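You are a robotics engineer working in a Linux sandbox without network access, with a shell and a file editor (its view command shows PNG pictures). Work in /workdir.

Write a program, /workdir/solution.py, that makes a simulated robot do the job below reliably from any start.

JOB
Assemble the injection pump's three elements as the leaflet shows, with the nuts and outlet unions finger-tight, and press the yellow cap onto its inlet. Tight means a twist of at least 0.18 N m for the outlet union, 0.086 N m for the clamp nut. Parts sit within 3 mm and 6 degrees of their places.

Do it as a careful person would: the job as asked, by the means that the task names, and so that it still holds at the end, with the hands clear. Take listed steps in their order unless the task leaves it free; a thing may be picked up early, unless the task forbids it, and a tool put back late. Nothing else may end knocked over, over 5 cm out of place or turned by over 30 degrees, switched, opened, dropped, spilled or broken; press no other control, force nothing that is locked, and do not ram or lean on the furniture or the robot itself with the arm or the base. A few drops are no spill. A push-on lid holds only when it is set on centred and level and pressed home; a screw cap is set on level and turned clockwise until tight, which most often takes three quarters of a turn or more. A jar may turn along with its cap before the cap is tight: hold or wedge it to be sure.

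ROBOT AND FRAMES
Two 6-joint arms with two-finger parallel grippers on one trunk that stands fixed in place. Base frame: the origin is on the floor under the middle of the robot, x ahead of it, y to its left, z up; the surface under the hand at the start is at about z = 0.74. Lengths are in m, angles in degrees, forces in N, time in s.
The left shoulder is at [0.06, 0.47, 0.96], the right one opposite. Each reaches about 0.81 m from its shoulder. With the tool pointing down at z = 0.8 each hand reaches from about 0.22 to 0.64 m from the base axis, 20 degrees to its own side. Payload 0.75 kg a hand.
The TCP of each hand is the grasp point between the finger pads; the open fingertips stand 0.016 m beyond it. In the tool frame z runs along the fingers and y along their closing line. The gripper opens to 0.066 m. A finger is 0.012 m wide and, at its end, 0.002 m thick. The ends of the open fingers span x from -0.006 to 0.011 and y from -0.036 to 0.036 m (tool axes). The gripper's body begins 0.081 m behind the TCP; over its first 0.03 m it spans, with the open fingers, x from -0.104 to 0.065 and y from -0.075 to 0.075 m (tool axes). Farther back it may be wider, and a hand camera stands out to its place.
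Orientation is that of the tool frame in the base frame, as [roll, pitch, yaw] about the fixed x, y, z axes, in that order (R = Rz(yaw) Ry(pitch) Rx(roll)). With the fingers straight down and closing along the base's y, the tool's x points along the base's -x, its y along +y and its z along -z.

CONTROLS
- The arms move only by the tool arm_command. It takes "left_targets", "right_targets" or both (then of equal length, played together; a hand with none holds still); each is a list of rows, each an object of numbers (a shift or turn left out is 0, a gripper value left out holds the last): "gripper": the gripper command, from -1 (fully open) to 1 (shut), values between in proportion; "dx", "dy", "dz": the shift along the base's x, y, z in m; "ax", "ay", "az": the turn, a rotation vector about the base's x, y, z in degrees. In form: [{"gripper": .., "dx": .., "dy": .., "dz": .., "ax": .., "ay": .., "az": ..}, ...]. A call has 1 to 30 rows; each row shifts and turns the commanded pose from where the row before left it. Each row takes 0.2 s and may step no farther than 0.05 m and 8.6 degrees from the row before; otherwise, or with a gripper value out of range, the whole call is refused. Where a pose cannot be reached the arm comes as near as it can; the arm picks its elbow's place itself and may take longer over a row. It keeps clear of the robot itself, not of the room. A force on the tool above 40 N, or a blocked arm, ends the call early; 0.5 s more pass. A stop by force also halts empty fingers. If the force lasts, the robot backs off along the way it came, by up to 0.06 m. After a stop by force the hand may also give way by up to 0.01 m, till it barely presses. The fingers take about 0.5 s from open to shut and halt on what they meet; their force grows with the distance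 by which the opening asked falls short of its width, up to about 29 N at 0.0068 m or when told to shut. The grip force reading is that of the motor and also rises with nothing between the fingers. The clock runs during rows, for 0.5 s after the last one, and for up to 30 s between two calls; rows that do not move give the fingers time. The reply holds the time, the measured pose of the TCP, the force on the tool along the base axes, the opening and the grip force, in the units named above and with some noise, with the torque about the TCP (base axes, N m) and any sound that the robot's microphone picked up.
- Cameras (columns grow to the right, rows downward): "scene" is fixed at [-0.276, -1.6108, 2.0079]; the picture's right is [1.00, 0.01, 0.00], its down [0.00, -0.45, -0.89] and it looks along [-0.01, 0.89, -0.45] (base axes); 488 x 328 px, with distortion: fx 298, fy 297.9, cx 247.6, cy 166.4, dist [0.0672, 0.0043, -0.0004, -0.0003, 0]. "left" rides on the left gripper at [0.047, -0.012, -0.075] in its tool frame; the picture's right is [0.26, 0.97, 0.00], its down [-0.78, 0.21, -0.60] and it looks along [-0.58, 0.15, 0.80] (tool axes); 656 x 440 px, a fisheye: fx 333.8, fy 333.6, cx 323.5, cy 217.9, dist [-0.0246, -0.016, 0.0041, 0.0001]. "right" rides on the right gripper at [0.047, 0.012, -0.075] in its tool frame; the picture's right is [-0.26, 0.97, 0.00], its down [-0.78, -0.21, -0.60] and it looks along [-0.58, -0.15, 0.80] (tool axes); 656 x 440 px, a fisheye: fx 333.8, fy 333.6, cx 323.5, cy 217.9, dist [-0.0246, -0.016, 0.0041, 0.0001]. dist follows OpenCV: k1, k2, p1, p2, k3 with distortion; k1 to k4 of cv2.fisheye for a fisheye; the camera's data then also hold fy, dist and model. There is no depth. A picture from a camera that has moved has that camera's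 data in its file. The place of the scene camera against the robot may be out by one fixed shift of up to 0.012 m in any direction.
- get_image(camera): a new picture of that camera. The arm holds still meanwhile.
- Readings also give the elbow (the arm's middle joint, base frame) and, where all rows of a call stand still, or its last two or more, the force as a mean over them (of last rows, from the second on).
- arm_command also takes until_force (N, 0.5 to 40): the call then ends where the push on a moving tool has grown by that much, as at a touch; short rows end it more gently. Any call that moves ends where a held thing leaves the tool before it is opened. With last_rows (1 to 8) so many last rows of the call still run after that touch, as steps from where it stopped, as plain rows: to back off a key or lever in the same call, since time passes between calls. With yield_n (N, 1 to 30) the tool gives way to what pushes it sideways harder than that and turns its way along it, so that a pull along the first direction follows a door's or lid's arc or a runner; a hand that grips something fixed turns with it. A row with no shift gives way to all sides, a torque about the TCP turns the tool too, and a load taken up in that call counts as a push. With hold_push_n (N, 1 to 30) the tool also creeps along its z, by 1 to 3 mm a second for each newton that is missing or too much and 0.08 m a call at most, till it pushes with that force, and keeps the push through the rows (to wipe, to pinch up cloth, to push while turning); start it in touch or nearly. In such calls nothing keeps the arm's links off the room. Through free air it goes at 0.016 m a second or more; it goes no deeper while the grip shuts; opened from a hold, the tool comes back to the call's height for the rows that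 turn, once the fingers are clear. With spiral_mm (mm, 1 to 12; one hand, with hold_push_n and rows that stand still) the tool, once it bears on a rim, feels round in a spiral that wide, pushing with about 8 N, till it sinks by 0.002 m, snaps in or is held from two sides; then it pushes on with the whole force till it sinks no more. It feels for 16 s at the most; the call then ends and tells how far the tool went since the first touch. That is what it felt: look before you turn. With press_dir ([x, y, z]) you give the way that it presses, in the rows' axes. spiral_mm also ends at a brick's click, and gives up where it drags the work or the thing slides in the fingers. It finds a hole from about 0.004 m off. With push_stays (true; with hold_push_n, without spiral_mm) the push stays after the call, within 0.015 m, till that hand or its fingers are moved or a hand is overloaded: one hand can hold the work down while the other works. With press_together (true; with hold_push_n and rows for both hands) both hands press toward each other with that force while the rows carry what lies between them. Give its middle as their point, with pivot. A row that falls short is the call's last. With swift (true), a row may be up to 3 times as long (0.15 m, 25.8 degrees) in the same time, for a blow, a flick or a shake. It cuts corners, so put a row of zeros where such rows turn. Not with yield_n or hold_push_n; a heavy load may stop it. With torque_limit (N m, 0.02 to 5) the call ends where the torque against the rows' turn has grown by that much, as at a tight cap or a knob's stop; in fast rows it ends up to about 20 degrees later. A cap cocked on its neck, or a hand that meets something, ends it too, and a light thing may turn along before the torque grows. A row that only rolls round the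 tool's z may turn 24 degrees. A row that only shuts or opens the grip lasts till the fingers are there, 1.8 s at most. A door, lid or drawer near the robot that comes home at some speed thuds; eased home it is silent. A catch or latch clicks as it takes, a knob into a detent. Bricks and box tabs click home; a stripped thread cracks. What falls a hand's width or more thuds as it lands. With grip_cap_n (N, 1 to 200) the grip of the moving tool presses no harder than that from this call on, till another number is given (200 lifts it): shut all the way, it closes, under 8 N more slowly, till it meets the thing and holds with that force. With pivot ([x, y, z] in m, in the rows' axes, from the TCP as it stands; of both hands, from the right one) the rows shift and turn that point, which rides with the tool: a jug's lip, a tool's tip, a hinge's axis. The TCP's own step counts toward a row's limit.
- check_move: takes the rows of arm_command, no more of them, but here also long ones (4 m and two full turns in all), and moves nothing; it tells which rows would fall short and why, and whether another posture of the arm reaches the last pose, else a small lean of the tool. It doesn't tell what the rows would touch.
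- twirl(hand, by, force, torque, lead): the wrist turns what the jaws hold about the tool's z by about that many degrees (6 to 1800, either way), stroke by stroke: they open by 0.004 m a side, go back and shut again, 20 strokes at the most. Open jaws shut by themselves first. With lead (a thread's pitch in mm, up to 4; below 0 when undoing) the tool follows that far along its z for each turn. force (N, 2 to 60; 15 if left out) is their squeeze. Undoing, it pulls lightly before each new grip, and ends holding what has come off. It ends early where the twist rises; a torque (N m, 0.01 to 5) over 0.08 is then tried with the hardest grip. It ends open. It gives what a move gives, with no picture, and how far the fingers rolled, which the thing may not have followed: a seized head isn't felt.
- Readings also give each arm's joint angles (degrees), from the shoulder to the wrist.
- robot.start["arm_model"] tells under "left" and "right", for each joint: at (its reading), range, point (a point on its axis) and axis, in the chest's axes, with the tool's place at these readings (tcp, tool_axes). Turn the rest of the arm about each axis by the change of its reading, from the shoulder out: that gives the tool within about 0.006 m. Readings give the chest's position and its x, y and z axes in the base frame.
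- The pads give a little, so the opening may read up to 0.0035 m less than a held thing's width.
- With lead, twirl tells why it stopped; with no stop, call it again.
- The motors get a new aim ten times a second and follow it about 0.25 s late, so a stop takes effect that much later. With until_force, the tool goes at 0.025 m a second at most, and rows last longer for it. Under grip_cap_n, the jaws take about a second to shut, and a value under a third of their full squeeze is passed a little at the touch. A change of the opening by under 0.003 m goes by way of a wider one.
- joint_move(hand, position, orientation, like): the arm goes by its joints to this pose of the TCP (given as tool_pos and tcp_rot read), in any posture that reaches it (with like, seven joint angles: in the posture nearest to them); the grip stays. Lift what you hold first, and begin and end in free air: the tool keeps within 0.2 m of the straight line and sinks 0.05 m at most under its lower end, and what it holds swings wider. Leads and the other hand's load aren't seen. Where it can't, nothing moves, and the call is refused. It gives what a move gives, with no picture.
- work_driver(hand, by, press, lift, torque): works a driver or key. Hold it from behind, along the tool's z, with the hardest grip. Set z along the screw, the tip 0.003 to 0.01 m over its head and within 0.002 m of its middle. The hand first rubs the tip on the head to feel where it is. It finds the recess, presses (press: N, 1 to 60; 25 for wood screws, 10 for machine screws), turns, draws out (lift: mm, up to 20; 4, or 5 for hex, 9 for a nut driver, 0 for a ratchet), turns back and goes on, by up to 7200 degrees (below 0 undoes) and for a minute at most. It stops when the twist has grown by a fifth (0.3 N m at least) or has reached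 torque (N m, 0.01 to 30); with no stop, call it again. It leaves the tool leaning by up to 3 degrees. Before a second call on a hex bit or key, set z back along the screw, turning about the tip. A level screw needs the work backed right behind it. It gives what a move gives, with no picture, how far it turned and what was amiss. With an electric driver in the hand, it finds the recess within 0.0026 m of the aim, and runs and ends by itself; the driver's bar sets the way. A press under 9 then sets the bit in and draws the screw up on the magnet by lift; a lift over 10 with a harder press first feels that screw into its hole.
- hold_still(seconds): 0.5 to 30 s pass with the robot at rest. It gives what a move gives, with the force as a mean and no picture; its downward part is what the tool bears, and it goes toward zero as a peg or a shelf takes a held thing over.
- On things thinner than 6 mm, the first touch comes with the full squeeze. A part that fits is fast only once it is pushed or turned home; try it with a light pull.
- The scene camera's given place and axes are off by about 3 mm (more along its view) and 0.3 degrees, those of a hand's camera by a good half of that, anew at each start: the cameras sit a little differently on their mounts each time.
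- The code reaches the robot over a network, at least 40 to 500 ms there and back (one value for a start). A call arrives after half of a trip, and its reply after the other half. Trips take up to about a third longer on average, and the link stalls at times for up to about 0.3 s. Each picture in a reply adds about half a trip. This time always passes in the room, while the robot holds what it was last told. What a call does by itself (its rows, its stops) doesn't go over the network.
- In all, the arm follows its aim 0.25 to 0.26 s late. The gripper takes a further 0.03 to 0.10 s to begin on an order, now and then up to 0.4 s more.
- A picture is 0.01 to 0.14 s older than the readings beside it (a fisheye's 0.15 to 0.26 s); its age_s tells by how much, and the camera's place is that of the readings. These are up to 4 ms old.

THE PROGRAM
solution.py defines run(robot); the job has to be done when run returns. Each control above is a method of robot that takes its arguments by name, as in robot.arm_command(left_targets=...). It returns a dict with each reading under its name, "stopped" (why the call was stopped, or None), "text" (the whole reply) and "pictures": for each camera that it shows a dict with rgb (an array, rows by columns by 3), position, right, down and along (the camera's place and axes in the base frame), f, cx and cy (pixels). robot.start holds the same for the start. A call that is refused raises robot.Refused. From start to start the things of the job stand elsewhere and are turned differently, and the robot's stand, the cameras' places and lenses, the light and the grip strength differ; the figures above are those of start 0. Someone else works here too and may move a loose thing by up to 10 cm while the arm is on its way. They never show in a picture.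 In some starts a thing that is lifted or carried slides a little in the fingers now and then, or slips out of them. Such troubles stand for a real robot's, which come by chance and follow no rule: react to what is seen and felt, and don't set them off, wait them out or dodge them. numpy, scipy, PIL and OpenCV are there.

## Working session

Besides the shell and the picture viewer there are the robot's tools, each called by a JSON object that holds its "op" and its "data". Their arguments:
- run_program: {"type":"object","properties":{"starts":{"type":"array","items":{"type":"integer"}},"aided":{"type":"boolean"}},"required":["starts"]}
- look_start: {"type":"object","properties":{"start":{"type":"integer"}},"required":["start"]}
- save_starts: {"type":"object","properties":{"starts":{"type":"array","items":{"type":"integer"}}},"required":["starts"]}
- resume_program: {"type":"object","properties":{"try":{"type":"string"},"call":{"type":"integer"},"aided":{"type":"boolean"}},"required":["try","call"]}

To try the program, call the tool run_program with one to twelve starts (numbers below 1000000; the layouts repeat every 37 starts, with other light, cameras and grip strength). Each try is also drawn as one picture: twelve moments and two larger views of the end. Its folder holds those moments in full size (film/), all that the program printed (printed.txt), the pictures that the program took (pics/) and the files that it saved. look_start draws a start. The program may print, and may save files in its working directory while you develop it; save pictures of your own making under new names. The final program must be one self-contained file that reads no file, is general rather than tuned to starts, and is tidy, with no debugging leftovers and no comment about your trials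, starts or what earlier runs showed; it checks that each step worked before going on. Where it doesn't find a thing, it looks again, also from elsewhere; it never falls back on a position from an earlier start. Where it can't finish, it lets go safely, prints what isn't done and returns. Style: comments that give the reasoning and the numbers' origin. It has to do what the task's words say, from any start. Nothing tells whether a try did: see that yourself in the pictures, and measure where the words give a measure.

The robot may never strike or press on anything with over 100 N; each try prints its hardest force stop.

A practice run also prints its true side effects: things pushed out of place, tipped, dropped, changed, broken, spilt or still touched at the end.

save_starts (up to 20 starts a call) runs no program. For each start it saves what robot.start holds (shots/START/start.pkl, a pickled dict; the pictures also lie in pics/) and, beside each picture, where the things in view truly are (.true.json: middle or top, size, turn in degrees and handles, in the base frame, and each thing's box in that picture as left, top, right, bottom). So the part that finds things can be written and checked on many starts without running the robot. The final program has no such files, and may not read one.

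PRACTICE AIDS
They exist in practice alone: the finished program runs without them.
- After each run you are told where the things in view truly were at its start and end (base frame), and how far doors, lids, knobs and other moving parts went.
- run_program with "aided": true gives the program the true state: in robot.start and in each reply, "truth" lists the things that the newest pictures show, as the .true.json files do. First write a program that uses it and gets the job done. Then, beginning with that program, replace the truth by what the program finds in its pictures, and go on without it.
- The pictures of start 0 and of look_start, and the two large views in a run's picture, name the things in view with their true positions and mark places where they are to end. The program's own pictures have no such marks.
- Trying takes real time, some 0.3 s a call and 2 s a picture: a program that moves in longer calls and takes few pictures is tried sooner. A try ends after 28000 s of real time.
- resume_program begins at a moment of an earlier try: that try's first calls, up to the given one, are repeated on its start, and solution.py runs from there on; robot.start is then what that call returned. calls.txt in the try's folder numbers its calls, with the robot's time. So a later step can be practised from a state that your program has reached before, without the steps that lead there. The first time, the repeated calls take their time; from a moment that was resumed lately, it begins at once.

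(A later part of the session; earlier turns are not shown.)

{"op": "run_program", "data": {"starts": [6,13,16,24,27,28,30,31,38,40,52,53], "aided": true}}

```text
start 6: the program ran to its end; ended at 1528 s after 801 calls; force stops 0; side effects: none; picture: runs/050_start6/film.png
truly, at the start (base frame, m): flanged barrel middle [0.65, 0.363, 0.776], turned -90.0 degrees; valve seat middle [0.459, 0.301, 0.751], turned -68.0 degrees; delivery valve middle [0.495, 0.353, 0.759], turned -90.0 degrees; delivery spring middle [0.5, -0.212, 0.755], turned -83.0 degrees; flanged barrel middle [0.65, 0.305, 0.776], turned -90.0 degrees; valve seat middle [0.466, 0.202, 0.751], turned -95.0 degrees; delivery valve middle [0.495, 0.295, 0.759], turned -90.0 degrees; delivery spring middle [0.498, -0.264, 0.755], turned -95.0 degrees; flanged barrel middle [0.65, 0.247, 0.776], turned -90.0 degrees; valve seat middle [0.649, 0.187, 0.751], turned -118.0 degrees; delivery valve middle [0.495, 0.237, 0.759], turned -90.0 degrees; delivery spring middle [0.495, -0.297, 0.755], turned -86.0 degrees; clamp plate middle [0.65, -0.28, 0.759], turned -90.0 degrees; outlet union middle [0.586, -0.185, 0.769], turned -74.0 degrees; outlet union middle [0.579, -0.258, 0.769], turned -84.0 degrees; outlet union middle [0.442, -0.356, 0.769], turned -116.0 degrees
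truly, at the end (base frame, m): flanged barrel middle [0.565, 0.03, 0.858], turned -90.0 degrees; flanged barrel middle [0.565, 0.08, 0.858], turned -89.0 degrees; flanged barrel middle [0.565, -0.02, 0.858], turned -90.0 degrees; clamp plate middle [0.565, 0.03, 0.873], turned -90.0 degrees; outlet union middle [0.565, 0.08, 0.915], turned -40.0 degrees; outlet union middle [0.565, 0.03, 0.915], turned -100.0 degrees; outlet union middle [0.565, -0.02, 0.915], turned -140.0 degrees; clamp nut middle [0.466, -0.19, 0.748], turned -24.0 degrees; clamp nut middle [0.565, -0.06, 0.889], turned -19.0 degrees; dust cap middle [0.507, 0.102, 0.855], turned -36.0 degrees
clamp nut at y = 90 mm: the clamp nut slipped out
clamp nut at y = 90 mm: no clamp nut was found
FAILED clamp nut at y = 90 mm RuntimeError('given up')
outlet union at y = 50 mm: the outlet union slipped out
built 18
wall 1561 (robot 1241) cpu 201 calls 801 pics 157 MB 499

start 13: the program ran to its end; ended at 1609 s after 754 calls; force stops 0; side effects: none; picture: runs/050_start13/film.png
truly, at the start (base frame, m): flanged barrel middle [0.65, 0.363, 0.776], turned -90.0 degrees; valve seat middle [0.549, 0.338, 0.751], turned -68.0 degrees; delivery valve middle [0.495, 0.353, 0.759], turned -90.0 degrees; delivery spring middle [0.499, -0.22, 0.755], turned -82.0 degrees; flanged barrel middle [0.65, 0.305, 0.776], turned -90.0 degrees; valve seat middle [0.534, 0.278, 0.751], turned -113.0 degrees; delivery valve middle [0.495, 0.295, 0.759], turned -90.0 degrees; delivery spring middle [0.491, -0.258, 0.755], turned -79.0 degrees; flanged barrel middle [0.65, 0.247, 0.776], turned -90.0 degrees; valve seat middle [0.575, 0.235, 0.751], turned -93.0 degrees; delivery valve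 middle [0.495, 0.237, 0.759], turned -90.0 degrees; delivery spring middle [0.49, -0.3, 0.755], turned -90.0 degrees; clamp plate middle [0.65, -0.28, 0.759], turned -90.0 degrees; outlet union middle [0.549, -0.213, 0.769], turned -70.0 degrees; outlet union middle [0.592, -0.278, 0.769], turned -80.0 degrees; outlet union middle [0.594, -0.341, 0.769], turned -78.0 degrees
truly, at the end (base frame, m): flanged barrel middle [0.565, -0.02, 0.858], turned -90.0 degrees; flanged barrel middle [0.565, 0.03, 0.858], turned -90.0 degrees; flanged barrel middle [0.565, 0.08, 0.858], turned -90.0 degrees; clamp plate middle [0.564, 0.03, 0.873], turned -90.0 degrees; outlet union middle [0.565, 0.08, 0.915], turned -100.0 degrees; outlet union middle [0.565, -0.02, 0.915], turned -20.0 degrees; outlet union middle [0.565, 0.03, 0.915], turned -100.0 degrees; clamp nut middle [0.565, 0.12, 0.889], turned -31.0 degrees; dust cap middle [0.507, 0.102, 0.855], turned -51.0 degrees
valve seat at y = 50 mm: the valve seat slipped out
valve seat at y = 50 mm: the valve seat slipped out
built 19
wall 1527 (robot 1329) cpu 130 calls 754 pics 129 MB 298

start 16: the program ran to its end; ended at 1488 s after 730 calls; force stops 0; side effects: none; picture: runs/050_start16/film.png
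truly, at the start (base frame, m): flanged barrel middle [0.65, 0.363, 0.776], turned -90.0 degrees; valve seat middle [0.585, 0.347, 0.751], turned -86.0 degrees; delivery valve middle [0.495, 0.353, 0.759], turned -90.0 degrees; delivery spring middle [0.501, -0.183, 0.755], turned -94.0 degrees; flanged barrel middle [0.65, 0.305, 0.776], turned -90.0 degrees; valve seat middle [0.539, 0.325, 0.751], turned -88.0 degrees; delivery valve middle [0.495, 0.295, 0.759], turned -90.0 degrees; flanged barrel middle [0.65, 0.247, 0.776], turned -90.0 degrees; valve seat middle [0.442, 0.121, 0.751], turned -93.0 degrees; delivery valve middle [0.495, 0.237, 0.759], turned -90.0 degrees; delivery spring middle [0.493, -0.286, 0.755], turned -103.0 degrees; clamp plate middle [0.65, -0.28, 0.759], turned -90.0 degrees; outlet union middle [0.599, -0.198, 0.769], turned -89.0 degrees; outlet union middle [0.552, -0.212, 0.769], turned -94.0 degrees; outlet union middle [0.442, -0.259, 0.769], turned -112.0 degrees; clamp nut middle [0.383, -0.397, 0.746], turned -81.0 degrees
truly, at the end (base frame, m): flanged barrel middle [0.565, 0.03, 0.858], turned -90.0 degrees; flanged barrel middle [0.565, 0.08, 0.858], turned -90.0 degrees; flanged barrel middle [0.565, -0.02, 0.858], turned -90.0 degrees; clamp plate middle [0.565, 0.03, 0.873], turned -90.0 degrees; outlet union middle [0.565, 0.08, 0.915], turned -40.0 degrees; outlet union middle [0.565, 0.03, 0.915], turned -100.0 degrees; outlet union middle [0.565, -0.02, 0.915], turned -139.0 degrees; clamp nut middle [0.565, 0.12, 0.889], turned 20.0 degrees; dust cap middle [0.507, 0.102, 0.855], turned -144.0 degrees
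delivery valve at y = -50 mm: the jaws did not close on the delivery valve as they should
built 19
wall 1478 (robot 1263) cpu 141 calls 730 pics 133 MB 497

start 24: the program ran to its end; ended at 1363 s after 669 calls; force stops 0; side effects: none; picture: runs/050_start24/film.png
truly, at the start (base frame, m): flanged barrel middle [0.65, 0.363, 0.776], turned -90.0 degrees; valve seat middle [0.574, 0.367, 0.751], turned -79.0 degrees; delivery spring middle [0.493, -0.209, 0.755], turned -86.0 degrees; flanged barrel middle [0.65, 0.305, 0.776], turned -90.0 degrees; valve seat middle [0.577, 0.197, 0.751], turned -95.0 degrees; delivery valve middle [0.495, 0.295, 0.759], turned -90.0 degrees; delivery spring middle [0.499, -0.271, 0.755], turned -87.0 degrees; flanged barrel middle [0.65, 0.247, 0.776], turned -90.0 degrees; valve seat middle [0.564, 0.254, 0.751], turned -103.0 degrees; delivery valve middle [0.495, 0.237, 0.759], turned -90.0 degrees; delivery spring middle [0.495, -0.308, 0.755], turned -90.0 degrees; clamp plate middle [0.65, -0.28, 0.759], turned -90.0 degrees; outlet union middle [0.573, -0.185, 0.769], turned -79.0 degrees; outlet union middle [0.55, -0.281, 0.769], turned -107.0 degrees; outlet union middle [0.597, -0.301, 0.769], turned -84.0 degrees; clamp nut middle [0.368, -0.369, 0.746], turned -78.0 degrees
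truly, at the end (base frame, m): flanged barrel middle [0.565, 0.03, 0.858], turned -90.0 degrees; flanged barrel middle [0.565, 0.08, 0.858], turned -90.0 degrees; clamp plate middle [0.564, 0.03, 0.873], turned -90.0 degrees; outlet union middle [0.565, 0.08, 0.915], turned -100.0 degrees; outlet union middle [0.565, -0.02, 0.915], turned -140.0 degrees; outlet union middle [0.565, 0.03, 0.915], turned -40.0 degrees; clamp nut middle [0.565, 0.12, 0.889], turned -30.0 degrees; dust cap middle [0.507, 0.102, 0.855], turned -145.0 degrees
valve seat at y = -50 mm: the valve seat is no longer where it was
built 19
wall 1396 (robot 1182) cpu 114 calls 669 pics 109 MB 289

start 27: the program ran to its end; ended at 1347 s after 633 calls; force stops 0; side effects: none; picture: runs/050_start27/film.png
truly, at the start (base frame, m): flanged barrel middle [0.65, 0.363, 0.776], turned -90.0 degrees; delivery valve middle [0.495, 0.353, 0.759], turned -90.0 degrees; delivery spring middle [0.503, -0.196, 0.755], turned -87.0 degrees; flanged barrel middle [0.65, 0.305, 0.776], turned -90.0 degrees; valve seat middle [0.459, 0.202, 0.751], turned -71.0 degrees; delivery valve middle [0.495, 0.295, 0.759], turned -90.0 degrees; delivery spring middle [0.499, -0.278, 0.755], turned -91.0 degrees; flanged barrel middle [0.65, 0.247, 0.776], turned -90.0 degrees; valve seat middle [0.543, 0.265, 0.751], turned -68.0 degrees; delivery valve middle [0.495, 0.237, 0.759], turned -90.0 degrees; delivery spring middle [0.495, -0.308, 0.755], turned -90.0 degrees; clamp plate middle [0.65, -0.28, 0.759], turned -90.0 degrees; outlet union middle [0.676, -0.126, 0.769], turned -89.0 degrees; outlet union middle [0.557, -0.284, 0.769], turned -92.0 degrees; outlet union middle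 [0.596, -0.231, 0.769], turned -107.0 degrees; clamp nut middle [0.39, -0.315, 0.746], turned -81.0 degrees
truly, at the end (base frame, m): flanged barrel middle [0.565, 0.03, 0.858], turned -90.0 degrees; flanged barrel middle [0.565, 0.08, 0.858], turned -90.0 degrees; clamp plate middle [0.565, 0.03, 0.873], turned -90.0 degrees; outlet union middle [0.565, 0.03, 0.915], turned 20.0 degrees; outlet union middle [0.565, 0.08, 0.915], turned -100.0 degrees; outlet union middle [0.565, -0.02, 0.915], turned -139.0 degrees; clamp nut middle [0.565, 0.12, 0.889], turned -152.0 degrees; dust cap middle [0.507, 0.102, 0.855], turned -101.0 degrees
built 19
wall 1367 (robot 1167) cpu 103 calls 633 pics 104 MB 290

start 28: the program ran to its end; ended at 1374 s after 631 calls; force stops 0; side effects: none; picture: runs/050_start28/film.png
truly, at the start (base frame, m): flanged barrel middle [0.65, 0.363, 0.776], turned -90.0 degrees; valve seat middle [0.444, 0.344, 0.751], turned -108.0 degrees; delivery valve middle [0.495, 0.353, 0.759], turned -90.0 degrees; delivery spring middle [0.501, -0.212, 0.755], turned -91.0 degrees; flanged barrel middle [0.65, 0.305, 0.776], turned -90.0 degrees; valve seat middle [0.674, 0.193, 0.751], turned -130.0 degrees; delivery valve middle [0.495, 0.295, 0.759], turned -90.0 degrees; delivery spring middle [0.493, -0.279, 0.755], turned -89.0 degrees; flanged barrel middle [0.65, 0.247, 0.776], turned -90.0 degrees; valve seat middle [0.55, 0.255, 0.751], turned -91.0 degrees; delivery valve middle [0.495, 0.237, 0.759], turned -90.0 degrees; delivery spring middle [0.486, -0.306, 0.755], turned -86.0 degrees; clamp plate middle [0.65, -0.28, 0.759], turned -90.0 degrees; outlet union middle [0.564, -0.187, 0.769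], turned -86.0 degrees; outlet union middle [0.56, -0.235, 0.769], turned -87.0 degrees; outlet union middle [0.443, -0.267, 0.769], turned -95.0 degrees
truly, at the end (base frame, m): flanged barrel middle [0.565, 0.03, 0.858], turned -90.0 degrees; flanged barrel middle [0.565, 0.08, 0.858], turned -90.0 degrees; clamp plate middle [0.565, 0.03, 0.873], turned -90.0 degrees; outlet union middle [0.565, 0.08, 0.915], turned -100.0 degrees; outlet union middle [0.565, 0.03, 0.915], turned -100.0 degrees; outlet union middle [0.565, -0.02, 0.915], turned -139.0 degrees; clamp nut middle [0.565, 0.12, 0.889], turned -31.0 degrees; dust cap middle [0.507, 0.102, 0.855], turned -65.0 degrees
built 19
wall 1395 (robot 1200) cpu 107 calls 631 pics 104 MB 291

start 30: the program ran to its end; ended at 1225 s after 640 calls; force stops 0; side effects: none; picture: runs/050_start30/film.png
truly, at the start (base frame, m): flanged barrel middle [0.65, 0.363, 0.776], turned -90.0 degrees; valve seat middle [0.531, 0.256, 0.751], turned -105.0 degrees; delivery valve middle [0.495, 0.353, 0.759], turned -90.0 degrees; delivery spring middle [0.504, -0.195, 0.755], turned -87.0 degrees; flanged barrel middle [0.65, 0.305, 0.776], turned -90.0 degrees; valve seat middle [0.452, 0.159, 0.751], turned -113.0 degrees; delivery valve middle [0.495, 0.295, 0.759], turned -90.0 degrees; delivery spring middle [0.5, -0.223, 0.755], turned -88.0 degrees; flanged barrel middle [0.65, 0.247, 0.776], turned -90.0 degrees; valve seat middle [0.576, 0.235, 0.751], turned -81.0 degrees; delivery valve middle [0.495, 0.237, 0.759], turned -90.0 degrees; delivery spring middle [0.493, -0.278, 0.755], turned -82.0 degrees; clamp plate middle [0.65, -0.28, 0.759], turned -90.0 degrees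; outlet union middle [0.554, -0.204, 0.769], turned -86.0 degrees; outlet union middle [0.574, -0.272, 0.769], turned -111.0 degrees; outlet union middle [0.575, -0.332, 0.769], turned -82.0 degrees
truly, at the end (base frame, m): flanged barrel middle [0.565, 0.03, 0.858], turned -90.0 degrees; flanged barrel middle [0.565, 0.08, 0.858], turned -90.0 degrees; clamp plate middle [0.564, 0.03, 0.873], turned -90.0 degrees; outlet union middle [0.565, 0.03, 0.915], turned -101.0 degrees; outlet union middle [0.565, 0.08, 0.915], turned -100.0 degrees; clamp nut middle [0.565, 0.12, 0.889], turned -31.0 degrees; dust cap middle [0.507, 0.102, 0.855], turned -159.0 degrees
built 19
wall 1299 (robot 1078) cpu 122 calls 640 pics 106 MB 277

start 31: the program ran to its end; ended at 1413 s after 700 calls; force stops 0; side effects: none; picture: runs/050_start31/film.png
truly, at the start (base frame, m): flanged barrel middle [0.65, 0.363, 0.776], turned -90.0 degrees; valve seat middle [0.534, 0.363, 0.751], turned -54.0 degrees; delivery valve middle [0.495, 0.353, 0.759], turned -90.0 degrees; delivery spring middle [0.5, -0.201, 0.755], turned -94.0 degrees; flanged barrel middle [0.65, 0.305, 0.776], turned -90.0 degrees; valve seat middle [0.529, 0.25, 0.751], turned -89.0 degrees; delivery valve middle [0.495, 0.295, 0.759], turned -90.0 degrees; delivery spring middle [0.489, -0.265, 0.755], turned -89.0 degrees; flanged barrel middle [0.65, 0.247, 0.776], turned -90.0 degrees; valve seat middle [0.621, 0.199, 0.751], turned -116.0 degrees; delivery valve middle [0.495, 0.237, 0.759], turned -90.0 degrees; delivery spring middle [0.504, -0.307, 0.755], turned -92.0 degrees; clamp plate middle [0.65, -0.28, 0.759], turned -90.0 degrees; outlet union middle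 [0.59, -0.22, 0.769], turned -96.0 degrees; outlet union middle [0.542, -0.211, 0.769], turned -83.0 degrees; outlet union middle [0.578, -0.276, 0.769], turned -120.0 degrees
truly, at the end (base frame, m): flanged barrel middle [0.646, 0.359, 0.785], turned -133.0 degrees; valve seat middle [0.534, 0.363, 0.751], turned -54.0 degrees; delivery valve middle [0.495, 0.353, 0.759], turned -90.0 degrees; flanged barrel middle [0.565, 0.03, 0.858], turned -90.0 degrees; clamp plate middle [0.565, 0.03, 0.873], turned -90.0 degrees; outlet union middle [0.565, 0.03, 0.915], turned 20.0 degrees; outlet union middle [0.542, -0.211, 0.769], turned -83.0 degrees; outlet union middle [0.565, -0.02, 0.915], turned -140.0 degrees; clamp nut middle [0.565, 0.12, 0.889], turned -32.0 degrees; dust cap middle [0.507, 0.102, 0.855], turned -107.0 degrees
barrel at y = -50 mm: the barrel slipped out
barrel at y = -50 mm: the hand has met something
barrel at y = 50 mm: no barrel was found
FAILED barrel at y = 50 mm RuntimeError('given up')
built 14
wall 1468 (robot 1131) cpu 224 calls 700 pics 144 MB 482

start 38: the program ran to its end; ended at 1498 s after 686 calls; force stops 0; side effects: none; picture: runs/050_start38/film.png
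truly, at the start (base frame, m): flanged barrel middle [0.65, 0.363, 0.776], turned -90.0 degrees; valve seat middle [0.551, 0.361, 0.751], turned -93.0 degrees; delivery spring middle [0.488, -0.183, 0.755], turned -84.0 degrees; flanged barrel middle [0.65, 0.305, 0.776], turned -90.0 degrees; valve seat middle [0.443, 0.211, 0.751], turned -110.0 degrees; delivery valve middle [0.495, 0.295, 0.759], turned -90.0 degrees; delivery spring middle [0.503, -0.245, 0.755], turned -83.0 degrees; flanged barrel middle [0.65, 0.247, 0.776], turned -90.0 degrees; valve seat middle [0.564, 0.237, 0.751], turned -118.0 degrees; delivery valve middle [0.495, 0.237, 0.759], turned -90.0 degrees; delivery spring middle [0.491, -0.3, 0.755], turned -83.0 degrees; clamp plate middle [0.65, -0.28, 0.759], turned -90.0 degrees; outlet union middle [0.582, -0.195, 0.769], turned -71.0 degrees; outlet union middle [0.594, -0.276, 0.769], turned -83.0 degrees; outlet union middle [0.569, -0.329, 0.769], turned -93.0 degrees; clamp nut middle [0.514, -0.401, 0.746], turned -89.0 degrees
truly, at the end (base frame, m): flanged barrel middle [0.565, 0.03, 0.858], turned -90.0 degrees; flanged barrel middle [0.565, 0.08, 0.858], turned -90.0 degrees; clamp plate middle [0.565, 0.03, 0.873], turned -90.0 degrees; outlet union middle [0.565, 0.08, 0.915], turned -100.0 degrees; outlet union middle [0.565, -0.02, 0.915], turned -20.0 degrees; outlet union middle [0.565, 0.03, 0.915], turned -100.0 degrees; clamp nut middle [0.565, 0.12, 0.889], turned 30.0 degrees; dust cap middle [0.507, 0.102, 0.855], turned -137.0 degrees
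clamp nut at y = 90 mm: the clamp nut is no longer where it was
valve seat at y = -50 mm: the valve seat slipped out
built 19
wall 1469 (robot 1273) cpu 114 calls 686 pics 116 MB 290

start 40: the program ran to its end; ended at 1120 s after 637 calls; force stops 0; side effects: none; picture: runs/050_start40/film.png
truly, at the start (base frame, m): flanged barrel middle [0.65, 0.363, 0.776], turned -90.0 degrees; valve seat middle [0.443, 0.368, 0.751], turned -72.0 degrees; delivery spring middle [0.497, -0.22, 0.755], turned -89.0 degrees; flanged barrel middle [0.65, 0.305, 0.776], turned -90.0 degrees; valve seat middle [0.547, 0.335, 0.751], turned -101.0 degrees; delivery valve middle [0.495, 0.295, 0.759], turned -90.0 degrees; delivery spring middle [0.494, -0.272, 0.755], turned -96.0 degrees; flanged barrel middle [0.65, 0.247, 0.776], turned -90.0 degrees; valve seat middle [0.559, 0.26, 0.751], turned -123.0 degrees; delivery valve middle [0.495, 0.237, 0.759], turned -90.0 degrees; clamp plate middle [0.65, -0.28, 0.759], turned -90.0 degrees; outlet union middle [0.448, -0.084, 0.769], turned -75.0 degrees; outlet union middle [0.561, -0.241, 0.769], turned -113.0 degrees; outlet union middle [0.575, -0.317, 0.769], turned -64.0 degrees; clamp nut middle [0.455, -0.359, 0.746], turned -54.0 degrees
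truly, at the end (base frame, m): flanged barrel middle [0.565, 0.03, 0.858], turned -90.0 degrees; flanged barrel middle [0.565, 0.08, 0.858], turned -90.0 degrees; clamp plate middle [0.565, 0.03, 0.873], turned -90.0 degrees; outlet union middle [0.565, 0.03, 0.915], turned -40.0 degrees; outlet union middle [0.565, 0.08, 0.915], turned -40.0 degrees; outlet union middle [0.565, -0.02, 0.915], turned -80.0 degrees; clamp nut middle [0.565, 0.12, 0.889], turned -41.0 degrees; dust cap middle [0.507, 0.102, 0.855], turned -141.0 degrees
delivery valve at y = -50 mm: the jaws did not close on the delivery valve as they should
built 19
wall 1220 (robot 1039) cpu 86 calls 637 pics 106 MB 288

start 52: the program ran to its end; ended at 1410 s after 757 calls; force stops 0; side effects: none; picture: runs/050_start52/film.png
truly, at the start (base frame, m): flanged barrel middle [0.65, 0.363, 0.776], turned -90.0 degrees; valve seat middle [0.59, 0.364, 0.751], turned -93.0 degrees; delivery valve middle [0.495, 0.353, 0.759], turned -90.0 degrees; delivery spring middle [0.495, -0.192, 0.755], turned -90.0 degrees; flanged barrel middle [0.65, 0.305, 0.776], turned -90.0 degrees; valve seat middle [0.45, 0.284, 0.751], turned -90.0 degrees; delivery valve middle [0.495, 0.295, 0.759], turned -90.0 degrees; delivery spring middle [0.489, -0.223, 0.755], turned -94.0 degrees; flanged barrel middle [0.65, 0.247, 0.776], turned -90.0 degrees; delivery valve middle [0.495, 0.237, 0.759], turned -90.0 degrees; delivery spring middle [0.487, -0.316, 0.755], turned -94.0 degrees; clamp plate middle [0.65, -0.28, 0.759], turned -90.0 degrees; outlet union middle [0.568, -0.188, 0.769], turned -85.0 degrees; outlet union middle [0.597, -0.277, 0.769], turned -83.0 degrees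; outlet union middle [0.538, -0.342, 0.769], turned -92.0 degrees; clamp nut middle [0.414, -0.365, 0.746], turned -67.0 degrees
truly, at the end (base frame, m): flanged barrel middle [0.565, 0.03, 0.858], turned -90.0 degrees; flanged barrel middle [0.565, 0.08, 0.858], turned -90.0 degrees; clamp plate middle [0.565, 0.03, 0.873], turned -90.0 degrees; outlet union middle [0.565, 0.03, 0.915], turned -100.0 degrees; outlet union middle [0.565, -0.02, 0.915], turned -20.0 degrees; outlet union middle [0.565, 0.08, 0.915], turned -100.0 degrees; clamp nut middle [0.565, 0.12, 0.889], turned 29.0 degrees; dust cap middle [0.507, 0.102, 0.855], turned -105.0 degrees
clamp plate: the clamp plate slipped out
built 19
wall 1500 (robot 1224) cpu 174 calls 757 pics 126 MB 310

start 53: the program ran to its end; ended at 1489 s after 803 calls; force stops 0; side effects: none; picture: runs/050_start53/film.png
truly, at the start (base frame, m): flanged barrel middle [0.65, 0.363, 0.776], turned -90.0 degrees; valve seat middle [0.585, 0.347, 0.751], turned -86.0 degrees; delivery valve middle [0.495, 0.353, 0.759], turned -90.0 degrees; delivery spring middle [0.501, -0.183, 0.755], turned -94.0 degrees; flanged barrel middle [0.65, 0.305, 0.776], turned -90.0 degrees; valve seat middle [0.539, 0.325, 0.751], turned -88.0 degrees; delivery valve middle [0.495, 0.295, 0.759], turned -90.0 degrees; delivery spring middle [0.504, -0.254, 0.755], turned -89.0 degrees; flanged barrel middle [0.65, 0.247, 0.776], turned -90.0 degrees; valve seat middle [0.442, 0.121, 0.751], turned -93.0 degrees; delivery valve middle [0.495, 0.237, 0.759], turned -90.0 degrees; delivery spring middle [0.493, -0.286, 0.755], turned -103.0 degrees; clamp plate middle [0.65, -0.28, 0.759], turned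 -90.0 degrees; outlet union middle [0.599, -0.198, 0.769], turned -89.0 degrees; outlet union middle [0.552, -0.212, 0.769], turned -94.0 degrees; outlet union middle [0.442, -0.259, 0.769], turned -112.0 degrees
truly, at the end (base frame, m): flanged barrel middle [0.565, 0.03, 0.858], turned -90.0 degrees; flanged barrel middle [0.565, 0.08, 0.858], turned -90.0 degrees; flanged barrel middle [0.565, -0.02, 0.858], turned -90.0 degrees; clamp plate middle [0.565, 0.03, 0.873], turned -90.0 degrees; outlet union middle [0.565, 0.08, 0.915], turned -40.0 degrees; outlet union middle [0.565, 0.03, 0.915], turned -100.0 degrees; outlet union middle [0.565, -0.02, 0.915], turned -139.0 degrees; clamp nut middle [0.565, 0.12, 0.889], turned 19.0 degrees; dust cap middle [0.507, 0.102, 0.855], turned -143.0 degrees
clamp nut at y = -90 mm: the jaws did not close on the clamp nut as they should
valve seat at y = -50 mm: the valve seat slipped out
delivery valve at y = -50 mm: the jaws did not close on the delivery valve as they should
built 19
wall 1536 (robot 1285) cpu 144 calls 803 pics 142 MB 359
```

```bash
cd /workdir; grep -n -A60 "nut at y = 90" runs/050_start6/notes.txt | cut -c1-190 | grep -v "carried" | head -60; echo; grep -n -A200 "barrel at y = -50" runs/050_start31/notes.txt | cut -c1-190 | grep -v -E "carried|  at |pump \[" | head -95
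```

```text
109:209 ----- clamp nut at y = 90 mm
110-209 plan -inf
111-209 fetch right clamp nut 11.85 5.00 60.31 0.0054 0.0108
112-212 inspect [-0.6 -0.3 0.8 0.0 0.0 -4.4] 0.76 142 T-
113-213 hone [0.3 0.3 -1.4 0.1 -0.1 0.1]
114-215 closed 13.10 [-0.4 -0.5 1.2 -0.2 0.1 0.0]
115-218 in hand [-0.7 -0.2 0.8 0.2 0.3 -0.3] 0.63 216 T-
117-219 !! arm_command None stopped in row 10 (right hand): the held thing left the tool; the commanded pose is now the measured one []
118-219 TROUBLE lib.Trouble: the clamp nut slipped out ['mount', 'attempt', 'bring', 'set_down', 'travel', 'follow', 'follow', 'play', 'order', 'check_hold']
119-219 == ck trouble219 call 219 t 413.70 wall 475
120-235   candidate clamp nut 0.29 0.35 [469.6 -186.9 747.8] 104.00 T[-4.5 1.0 -0.1] y-24 t104 z-129
121-235   candidate clamp nut 0.18 0.11 [622.8 -178.4 745.7] 176.74 T--
122-235   candidate clamp nut 0.0194 0.39 [621.4 -267.4 747.8] 103.10 T--
123-261   candidate clamp nut 0.27 0.35 [473.7 216.9 747.4] 102.21 T--
124-261   candidate clamp nut 0.26 0.35 [469.3 -185.9 747.8] 104.00 T[-4.2 0.0 -0.1] y-24 t104 z-129
125-261   candidate clamp nut 0.09 0.42 [595.4 -265.3 747.5] 103.31 T--
126-261   candidate clamp nut -0.10 0.62 [608.8 -139.6 748.0] 104.69 T--
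127-311   candidate clamp nut 0.26 0.35 [469.3 -185.9 747.8] 104.00 T[-4.2 0.0 -0.1] y-24 t104 z-129
128-311   candidate clamp nut -0.0626 0.56 [499.6 354.8 747.8] 104.00 T--
129-311   candidate clamp nut -0.14 0.67 [475.1 262.3 747.7] 101.31 T--
130-311   candidate clamp nut -0.17 0.66 [475.3 242.5 747.8] 101.41 T--
131-311   candidate clamp nut -0.22 0.56 [503.2 257.7 748.0] 106.15 T--
132-311 TROUBLE lib.Trouble: no clamp nut was found ['mount', 'attempt', 'bring']
133-311 == ck trouble311 call 311 t 548.50 wall 628
134-311 FAILED Traceback (most recent call last):
135-  File "/workdir/lib.py", line 2142, in mount
136-    return self.attempt(place)
137-           ~~~~~~~~~~~~^^^^^^^
138-  File "/workdir/lib.py", line 2103, in attempt
139-    self.insert(self.bring(place), place)
140-                ~~~~~~~~~~^^^^^^^
141-  File "/workdir/lib.py", line 1943, in bring
142-    raise Trouble('no %s was found' % place.kind.name)
143-lib.Trouble: no clamp nut was found
144-
145-During handling of the above exception, another exception occurred:
146-
147-Traceback (most recent call last):
148-  File "/workdir/dev/harness.py", line 119, in full
149-    try: B.mount(place)
150-         ~~~~~~~^^^^^^^
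151-  File "/workdir/lib.py", line 2146, in mount
152-    note_trouble(self)
153-    ~~~~~~~~~~~~^^^^^^
154-  File "/workdir/dev/harness.py", line 100, in note_trouble
155-    if Tap.quick and 'was found' in traceback.format_exc().strip().split('\n')[-1]: raise RuntimeError('given up')
156-                                                                                    ^^^^^^^^^^^^^^^^^^^^^^^^^^^^^^
157-RuntimeError: given up
158-
159-313 == ck p05 call 313 t 569.40 wall 636
160-313 ----- valve seat at y = -50 mm
161-313 plan 9.37
162-314 fetch left valve seat 9.37 45.00 -49.69 0.0080 0.0108
163-317 inspect [0.9 -0.1 0.0 0.0 0.0 0.0] 0.72 149 T[-0.5 -0.4 -0.4] y-68 t0 z-123
164-318 hone [-1.0 0.0 -1.6 -0.1 0.2 -0.2]
165-319 hone [-0.3 -0.7 -1.0 -0.3 0.0 -0.5]
166-321 closed 13.20 [1.1 -0.1 1.3 0.1 -0.1 0.4]
167-324 in hand [0.4 0.3 0.3 0.4 -0.8 -0.2] 0.61 235 T[0.2 -0.3 -0.3] y-61 t0 z-86
169-329 in hand [-0.3 0.3 0.0 0.2 0.2 0.0] 0.67 235 T[-0.3 -0.5 -0.5] y-120 t1 z32

3:73 ----- barrel at y = -50 mm
4-74 fetch left valve seat 3.09 20.00 -60.72 0.0074 0.0310
5-77 inspect [0.3 0.1 0.2 0.0 0.0 0.0] 0.85 145 T[0.6 -0.4 -0.1] y-116 t0 z-123
6-78 hone [0.6 0.2 -1.2 -0.2 -0.1 0.0]
7-80 closed 12.90 [-0.3 -0.4 1.6 0.2 0.1 -0.1]
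8-83 in hand [0.9 -0.7 0.5 -0.4 -0.5 0.0] 0.80 222 T[0.2 -0.2 -1.0] y-111 t0 z-84
10-86 in hand [0.0 0.0 0.0 0.1 0.0 0.0] 0.81 222 T[0.3 1.7 -0.8] y-131 t1 z-95
11-87 hone [1.3 -1.0 -0.5 -0.2 -0.3 0.2]
12-88 hone [-0.1 -1.0 -0.9 -0.1 -0.1 -0.3]
13-89 down [0.9 -0.3 1.7 0.1 -0.1 0.0]
14-92 plan 9.94
15-92 fetch left barrel 9.94 45.00 -40.72 0.0144 0.0310
16-95 inspect [-0.4 0.5 0.0 0.1 -0.1 -0.4] 0.78 228 T[1.8 -1.0 0.6] y-90 t0 z-117
17-96 hone [1.0 -1.0 -2.3 0.2 -0.4 0.1]
18-97 hone [-0.2 -0.3 -2.7 0.2 0.2 0.4]
19-98 hone [0.6 -1.5 0.1 -0.3 -0.4 -0.1]
20-99 hone [0.0 -1.3 -0.6 -0.3 0.0 0.0]
21-102 closed 29.40 [0.2 0.7 1.3 0.1 0.0 0.1]
22-105 in hand [2.0 -2.2 0.5 -1.5 -1.1 0.8] 0.74 374 T[1.2 -0.5 1.2] y-89 t1 z-81
24-106 !! arm_command None stopped in row 11 (left hand): the held thing left the tool; the commanded pose is now the measured one []
25-106 TROUBLE lib.Trouble: the barrel slipped out ['mount', 'attempt', 'insert', 'insert', 'carry', 'travel', 'follow', 'follow', 'play', 'order', 'check_hold']
26-106 == ck trouble106 call 106 t 186.60 wall 242
27-122   candidate barrel 0.54 0.00 [521.1 70.3 786.0] 0.0048 T--
28-122   candidate barrel 0.46 0.0480 [597.8 160.9 764.4] 82.08 T[60.6 83.4 11.9] y-90 t0 z-117
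29-122   candidate barrel 0.45 0.0471 [708.0 302.8 755.1] 82.92 T[-47.9 -1.9 21.1] y-90 t0 z-117
30-122   candidate barrel 0.41 0.11 [779.6 106.8 755.2] 81.55 T--
31-122   candidate barrel 0.17 0.14 [759.4 228.4 755.1] 84.34 T[-100.2 13.9 21.2] y-90 t0 z-117
32-122   candidate barrel 0.0396 0.23 [762.7 229.7 770.1] 179.45 T[-103.5 12.6 6.2] y-90 t0 z-117
33-146   candidate barrel 0.37 0.11 [780.0 106.4 755.8] 82.46 T--
34-146   candidate barrel 0.09 0.24 [733.6 232.3 755.0] 81.56 T[-74.4 10.3 21.3] y-90 t0 z-117
35-195   candidate barrel 0.09 0.24 [733.6 232.3 755.0] 81.56 T[-74.4 10.3 21.3] y-90 t0 z-117
36-195 plan 9.80
37-196 fetch left barrel 9.80 45.00 -40.72 0.0166 0.0310
38-199 inspect [-0.5 0.7 0.2 0.1 -0.1 0.3] 0.78 228 T[1.3 -0.8 0.5] y-90 t0 z-117
39-200 hone [1.8 11.0 -8.8 0.2 0.5 1.2]
40-201 hone [1.5 11.3 -8.8 0.2 0.6 1.4]
41-201 TROUBLE lib.Trouble: the hand has met something ['mount', 'attempt', 'bring', 'fetch', 'hone']
42-201 == ck trouble201 call 201 t 380.10 wall 483
43-203 plan 9.13
44-203 fetch left barrel 9.13 50.00 -60.72 0.07 0.0310
45-206 inspect [-0.5 -0.4 0.0 0.0 0.0 -1.0] 0.63 239 T[1.8 -1.4 0.6] y-90 t0 z-117
46-207 hone [0.4 -1.0 -0.4 -0.1 -0.2 -0.3]
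47-209 closed 29.50 [-0.5 0.5 0.6 0.1 0.2 0.3]
48-212 in hand [1.9 -1.9 0.3 -0.4 -1.0 0.6] 0.71 412 T[1.7 -1.0 0.8] y-90 t1 z-80
52-218 in hand [0.0 -0.1 0.0 0.0 0.1 -0.1] 0.71 412 T[-0.3 0.4 -0.5] y-90 t0 z8
54-218 hone [-2.4 -1.9 -4.5 -0.7 0.2 0.1]
55-219 hone [-1.0 -0.2 -1.7 -0.4 -0.2 0.2]
56-220 hone [1.7 -0.8 1.8 -1.0 -0.8 -0.1]
57-221 hone [0.9 -0.1 0.5 -0.9 -0.4 0.4]
63-231 locate [0.5 0.3 0.9 0.3 -0.2 0.6] 0.78 230 T[-0.7 -0.4 -0.2] y-89 t0 z-35
64-231 == ck p00 call 231 t 440.20 wall 535
65-231 ----- barrel at y = 0 mm
66-231 plan 10.89
67-231 fetch left barrel 10.89 35.00 -40.72 0.0096 0.0310
68-234 inspect [-0.2 0.6 0.0 0.0 0.0 0.9] 0.75 223 T[1.1 -0.8 0.6] y-90 t0 z-117
69-235 hone [1.4 -1.9 -1.0 -0.3 -0.1 0.2]
70-236 hone [-1.1 -0.3 -2.9 0.2 0.8 0.3]
71-237 hone [0.1 -0.2 0.3 0.4 0.2 0.0]
72-239 closed 29.20 [-0.2 0.6 -0.5 -0.3 -0.2 -0.1]
73-242 in hand [2.5 -2.2 0.5 -1.6 -1.7 1.5] 0.70 351 T[1.6 -0.7 0.6] y-89 t2 z-82
77-248 in hand [0.1 -0.1 -0.2 0.1 0.2 -0.6] 0.64 350 T[-0.1 -0.3 0.1] y-90 t0 z9
79-248 hone [2.2 -0.3 -4.5 -0.2 -0.3 1.0]
80-249 hone [-0.3 0.2 -2.3 0.2 0.1 0.3]
81-250 hone [0.6 -0.9 1.5 0.1 -0.2 0.0]
82-251 hone [0.6 -1.3 2.0 0.0 -0.3 0.0]
87-258   rubbed [2.5 -1.8 5.7 -0.3 -0.9]
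88-260   rubbed [1.4 -1.2 0.6 -0.2 -0.4]
90-265 locate [0.1 0.1 0.7 0.3 -0.2 1.1] 0.66 186 T[-0.1 -0.2 -0.1] y-89 t0 z-35
91-265 == ck p01 call 265 t 504.70 wall 596
92-265 ----- barrel at y = 50 mm
93-278   candidate barrel 0.52 0.00 [662.5 340.2 770.0] 0.0155 T[-5.9 15.3 15.3] y-133 t83 z-107
94-278   candidate barrel 0.47 0.0648 [654.4 335.8 775.6] 0.0010 T[2.1 19.8 9.6] y-133 t83 z-107
95-278   candidate barrel 0.45 0.0586 [677.9 372.8 755.1] 83.02 T[-20.9 -17.5 30.1] y-133 t83 z-107
96-278   candidate barrel 0.41 0.07 [636.3 354.9 776.1] 0.0037 T[20.4 0.9 9.1] y-133 t83 z-107
97-278   candidate barrel 0.40 0.10 [516.5 -199.8 770.0] 175.52 T--
98-304   candidate barrel 0.43 0.09 [669.5 359.5 754.3] 80.04 T[-12.7 -4.1 31.0] y-133 t83 z-107
99-304   candidate barrel 0.17 0.12 [758.0 227.5 754.5] 80.46 T--
100-304   candidate barrel 0.12 0.19 [754.9 220.8 776.2] 0.0079 T--
101-304   candidate barrel 0.10 0.24 [733.3 231.0 756.3] 83.19 T--
102-304   candidate barrel 0.0398 0.21 [746.9 232.6 755.9] 84.34 T--
103-354   candidate barrel 0.17 0.12 [758.0 227.5 754.5] 80.46 T--
104-354   candidate barrel 0.12 0.19 [754.9 220.8 776.2] 0.0079 T--
105-354   candidate barrel 0.10 0.24 [733.3 231.0 756.3] 83.19 T--
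106-354   candidate barrel 0.0398 0.21 [746.9 232.6 755.9] 84.34 T--
107-354 TROUBLE lib.Trouble: no barrel was found ['mount', 'attempt', 'bring']
108-354 == ck trouble354 call 354 t 668.40 wall 815
109-354 FAILED Traceback (most recent call last):
110-  File "/workdir/lib.py", line 2142, in mount
111-    return self.attempt(place)
112-           ~~~~~~~~~~~~^^^^^^^
113-  File "/workdir/lib.py", line 2103, in attempt
114-    self.insert(self.bring(place), place)
115-                ~~~~~~~~~~^^^^^^^
116-  File "/workdir/lib.py", line 1943, in bring
117-    raise Trouble('no %s was found' % place.kind.name)
```

```bash
cd /workdir && for s in 16 40 53; do grep -A32 -e "----- delivery valve at y = -50" runs/050_start$s/notes.txt | cut -c1-170 | grep -v -E "carried|  at |pump \[" | head -19; echo; done
```

```text
331 ----- delivery valve at y = -50 mm
331 plan 6.86
331 fetch left delivery valve 6.86 40.00 -40.12 0.0015 0.0217
334 inspect [-2.2 2.3 2.8 0.0 0.0 0.0] 0.58 67 T[0.6 -3.0 -2.8] y-90 t0 z-117
335 hone [1.7 -0.7 -1.2 -0.1 0.0 0.1]
336 hone [0.6 -0.2 -0.4 -0.5 0.3 -0.2]
338 closed 0.30 [0.7 2.4 2.4 0.5 -0.3 0.5]
338 TROUBLE lib.Trouble: the jaws did not close on the delivery valve as they should ['mount', 'attempt', 'bring', 'fetch']
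338 == ck trouble338 call 338 t 684.50 wall 678
352   candidate delivery valve 0.56 0.15 [489.5 237.1 759.2] 0.0011 T[-1.0 0.2 -0.4] y-94 t0 z-117
352   candidate delivery valve 0.40 0.13 [492.8 362.5 745.8] 79.69 T[-4.1 -10.2 13.1] y-90 t0 z-117
352   candidate delivery valve 0.38 0.27 [491.4 238.1 751.9] 0.0042 T[-2.9 -0.8 7.0] y-94 t0 z-117
376   candidate delivery valve 0.57 0.15 [489.6 237.1 758.9] 0.0026 T[-1.2 0.1 -0.1] y-94 t0 z-117
376   candidate delivery valve 0.30 0.29 [489.9 237.5 752.2] 0.0032 T[-1.4 -0.2 6.7] y-94 t0 z-117
425   candidate delivery valve 0.58 0.15 [489.6 237.1 758.9] 0.0026 T[-1.2 0.1 -0.1] y-94 t0 z-117
425 found delivery valve 0.58 [489.6 237.1 758.9]
425   candidate delivery valve 0.32 0.11 [628.4 -229.5 746.4] 79.55 T--
425   candidate delivery valve 0.29 0.29 [489.9 237.5 752.2] 0.0032 T[-1.4 -0.2 6.7] y-94 t0 z-117
425   candidate delivery valve 0.22 0.16 [486.7 -251.1 759.0] 0.0053 T--

328 ----- delivery valve at y = -50 mm
328 plan 6.85
328 fetch left delivery valve 6.85 40.00 -39.96 0.0027 0.0348
331 inspect [-1.6 2.8 2.8 0.0 0.0 0.0] 0.67 68 T[2.1 -3.1 -2.1] y-90 t0 z-117
332 hone [1.8 -0.3 -0.5 -0.1 -0.4 0.3]
333 hone [1.4 -0.1 -0.9 -0.1 0.0 0.6]
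334 hone [-0.2 -0.3 -1.0 -0.1 -0.1 -0.2]
336 closed 5.20 [1.9 1.7 2.3 -0.1 -0.2 0.5]
336 TROUBLE lib.Trouble: the jaws did not close on the delivery valve as they should ['mount', 'attempt', 'bring', 'fetch']
336 == ck trouble336 call 336 t 574.50 wall 617
350   candidate delivery valve 0.73 0.15 [491.3 236.4 759.0] 0.0020 T[-0.6 0.3 0.3] y-84 t0 z-117
350 found delivery valve 0.73 [491.3 236.4 759.0]
350   candidate delivery valve 0.48 0.30 [493.9 237.7 752.2] 0.0017 T[-3.2 -0.9 7.0] y-84 t0 z-117
350   candidate delivery valve 0.45 0.13 [497.5 365.0 745.9] 78.44 T[-7.0 -12.3 13.3] y-90 t0 z-117
350   candidate delivery valve 0.43 0.12 [495.8 223.9 745.5] 79.45 T[-5.1 12.9 13.7] y-84 t0 z-117
350   candidate delivery valve 0.32 0.27 [744.3 159.6 759.2] 0.0013 T--
350   candidate delivery valve 0.31 0.16 [482.7 364.4 752.0] 0.0013 T[7.9 -11.7 7.2] y-90 t0 z-117
350   candidate delivery valve 0.30 0.11 [471.1 345.9 759.2] 0.0057 T[19.5 6.9 0.0] y-90 t0 z-117
350   candidate delivery valve 0.27 0.19 [749.6 191.6 751.9] 0.0008 T--

480 ----- delivery valve at y = -50 mm
480 plan 6.89
480 fetch left delivery valve 6.89 40.00 -39.79 0.0042 0.0300
483 inspect [-1.2 2.7 2.8 0.0 0.0 0.0] 0.60 68 T[0.7 -3.1 -2.6] y-90 t0 z-117
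484 hone [1.3 -1.0 -0.1 -0.2 0.0 0.3]
485 hone [-0.1 -1.5 -0.3 -0.3 0.1 -0.1]
486 hone [0.3 -0.1 -0.4 -0.3 0.2 0.0]
488 closed 0.00 [0.9 2.1 1.6 0.4 -0.3 0.3]
488 TROUBLE lib.Trouble: the jaws did not close on the delivery valve as they should ['mount', 'attempt', 'bring', 'fetch']
488 == ck trouble488 call 488 t 888.30 wall 956
502   candidate delivery valve 0.73 0.15 [489.0 239.9 759.0] 0.0011 T[-1.3 -0.3 0.5] y-102 t0 z-117
502 found delivery valve 0.73 [489.0 239.9 759.0]
502   candidate delivery valve 0.38 0.29 [489.8 240.2 752.2] 0.0035 T[-2.0 -0.6 7.4] y-102 t0 z-117
502 plan 6.88
502 fetch left delivery valve 6.88 40.00 -39.79 0.0042 0.0300
505 inspect [0.7 0.1 0.3 0.0 0.0 0.0] 0.67 62 T[-1.0 -0.3 -0.1] y-90 t0 z-117
506 hone [1.0 -1.3 -1.0 -0.3 -0.3 -0.3]
507 hone [0.7 -0.9 -1.1 -0.1 -0.2 -0.3]
509 closed 10.50 [-0.5 0.4 1.3 -0.1 0.1 0.4]
```

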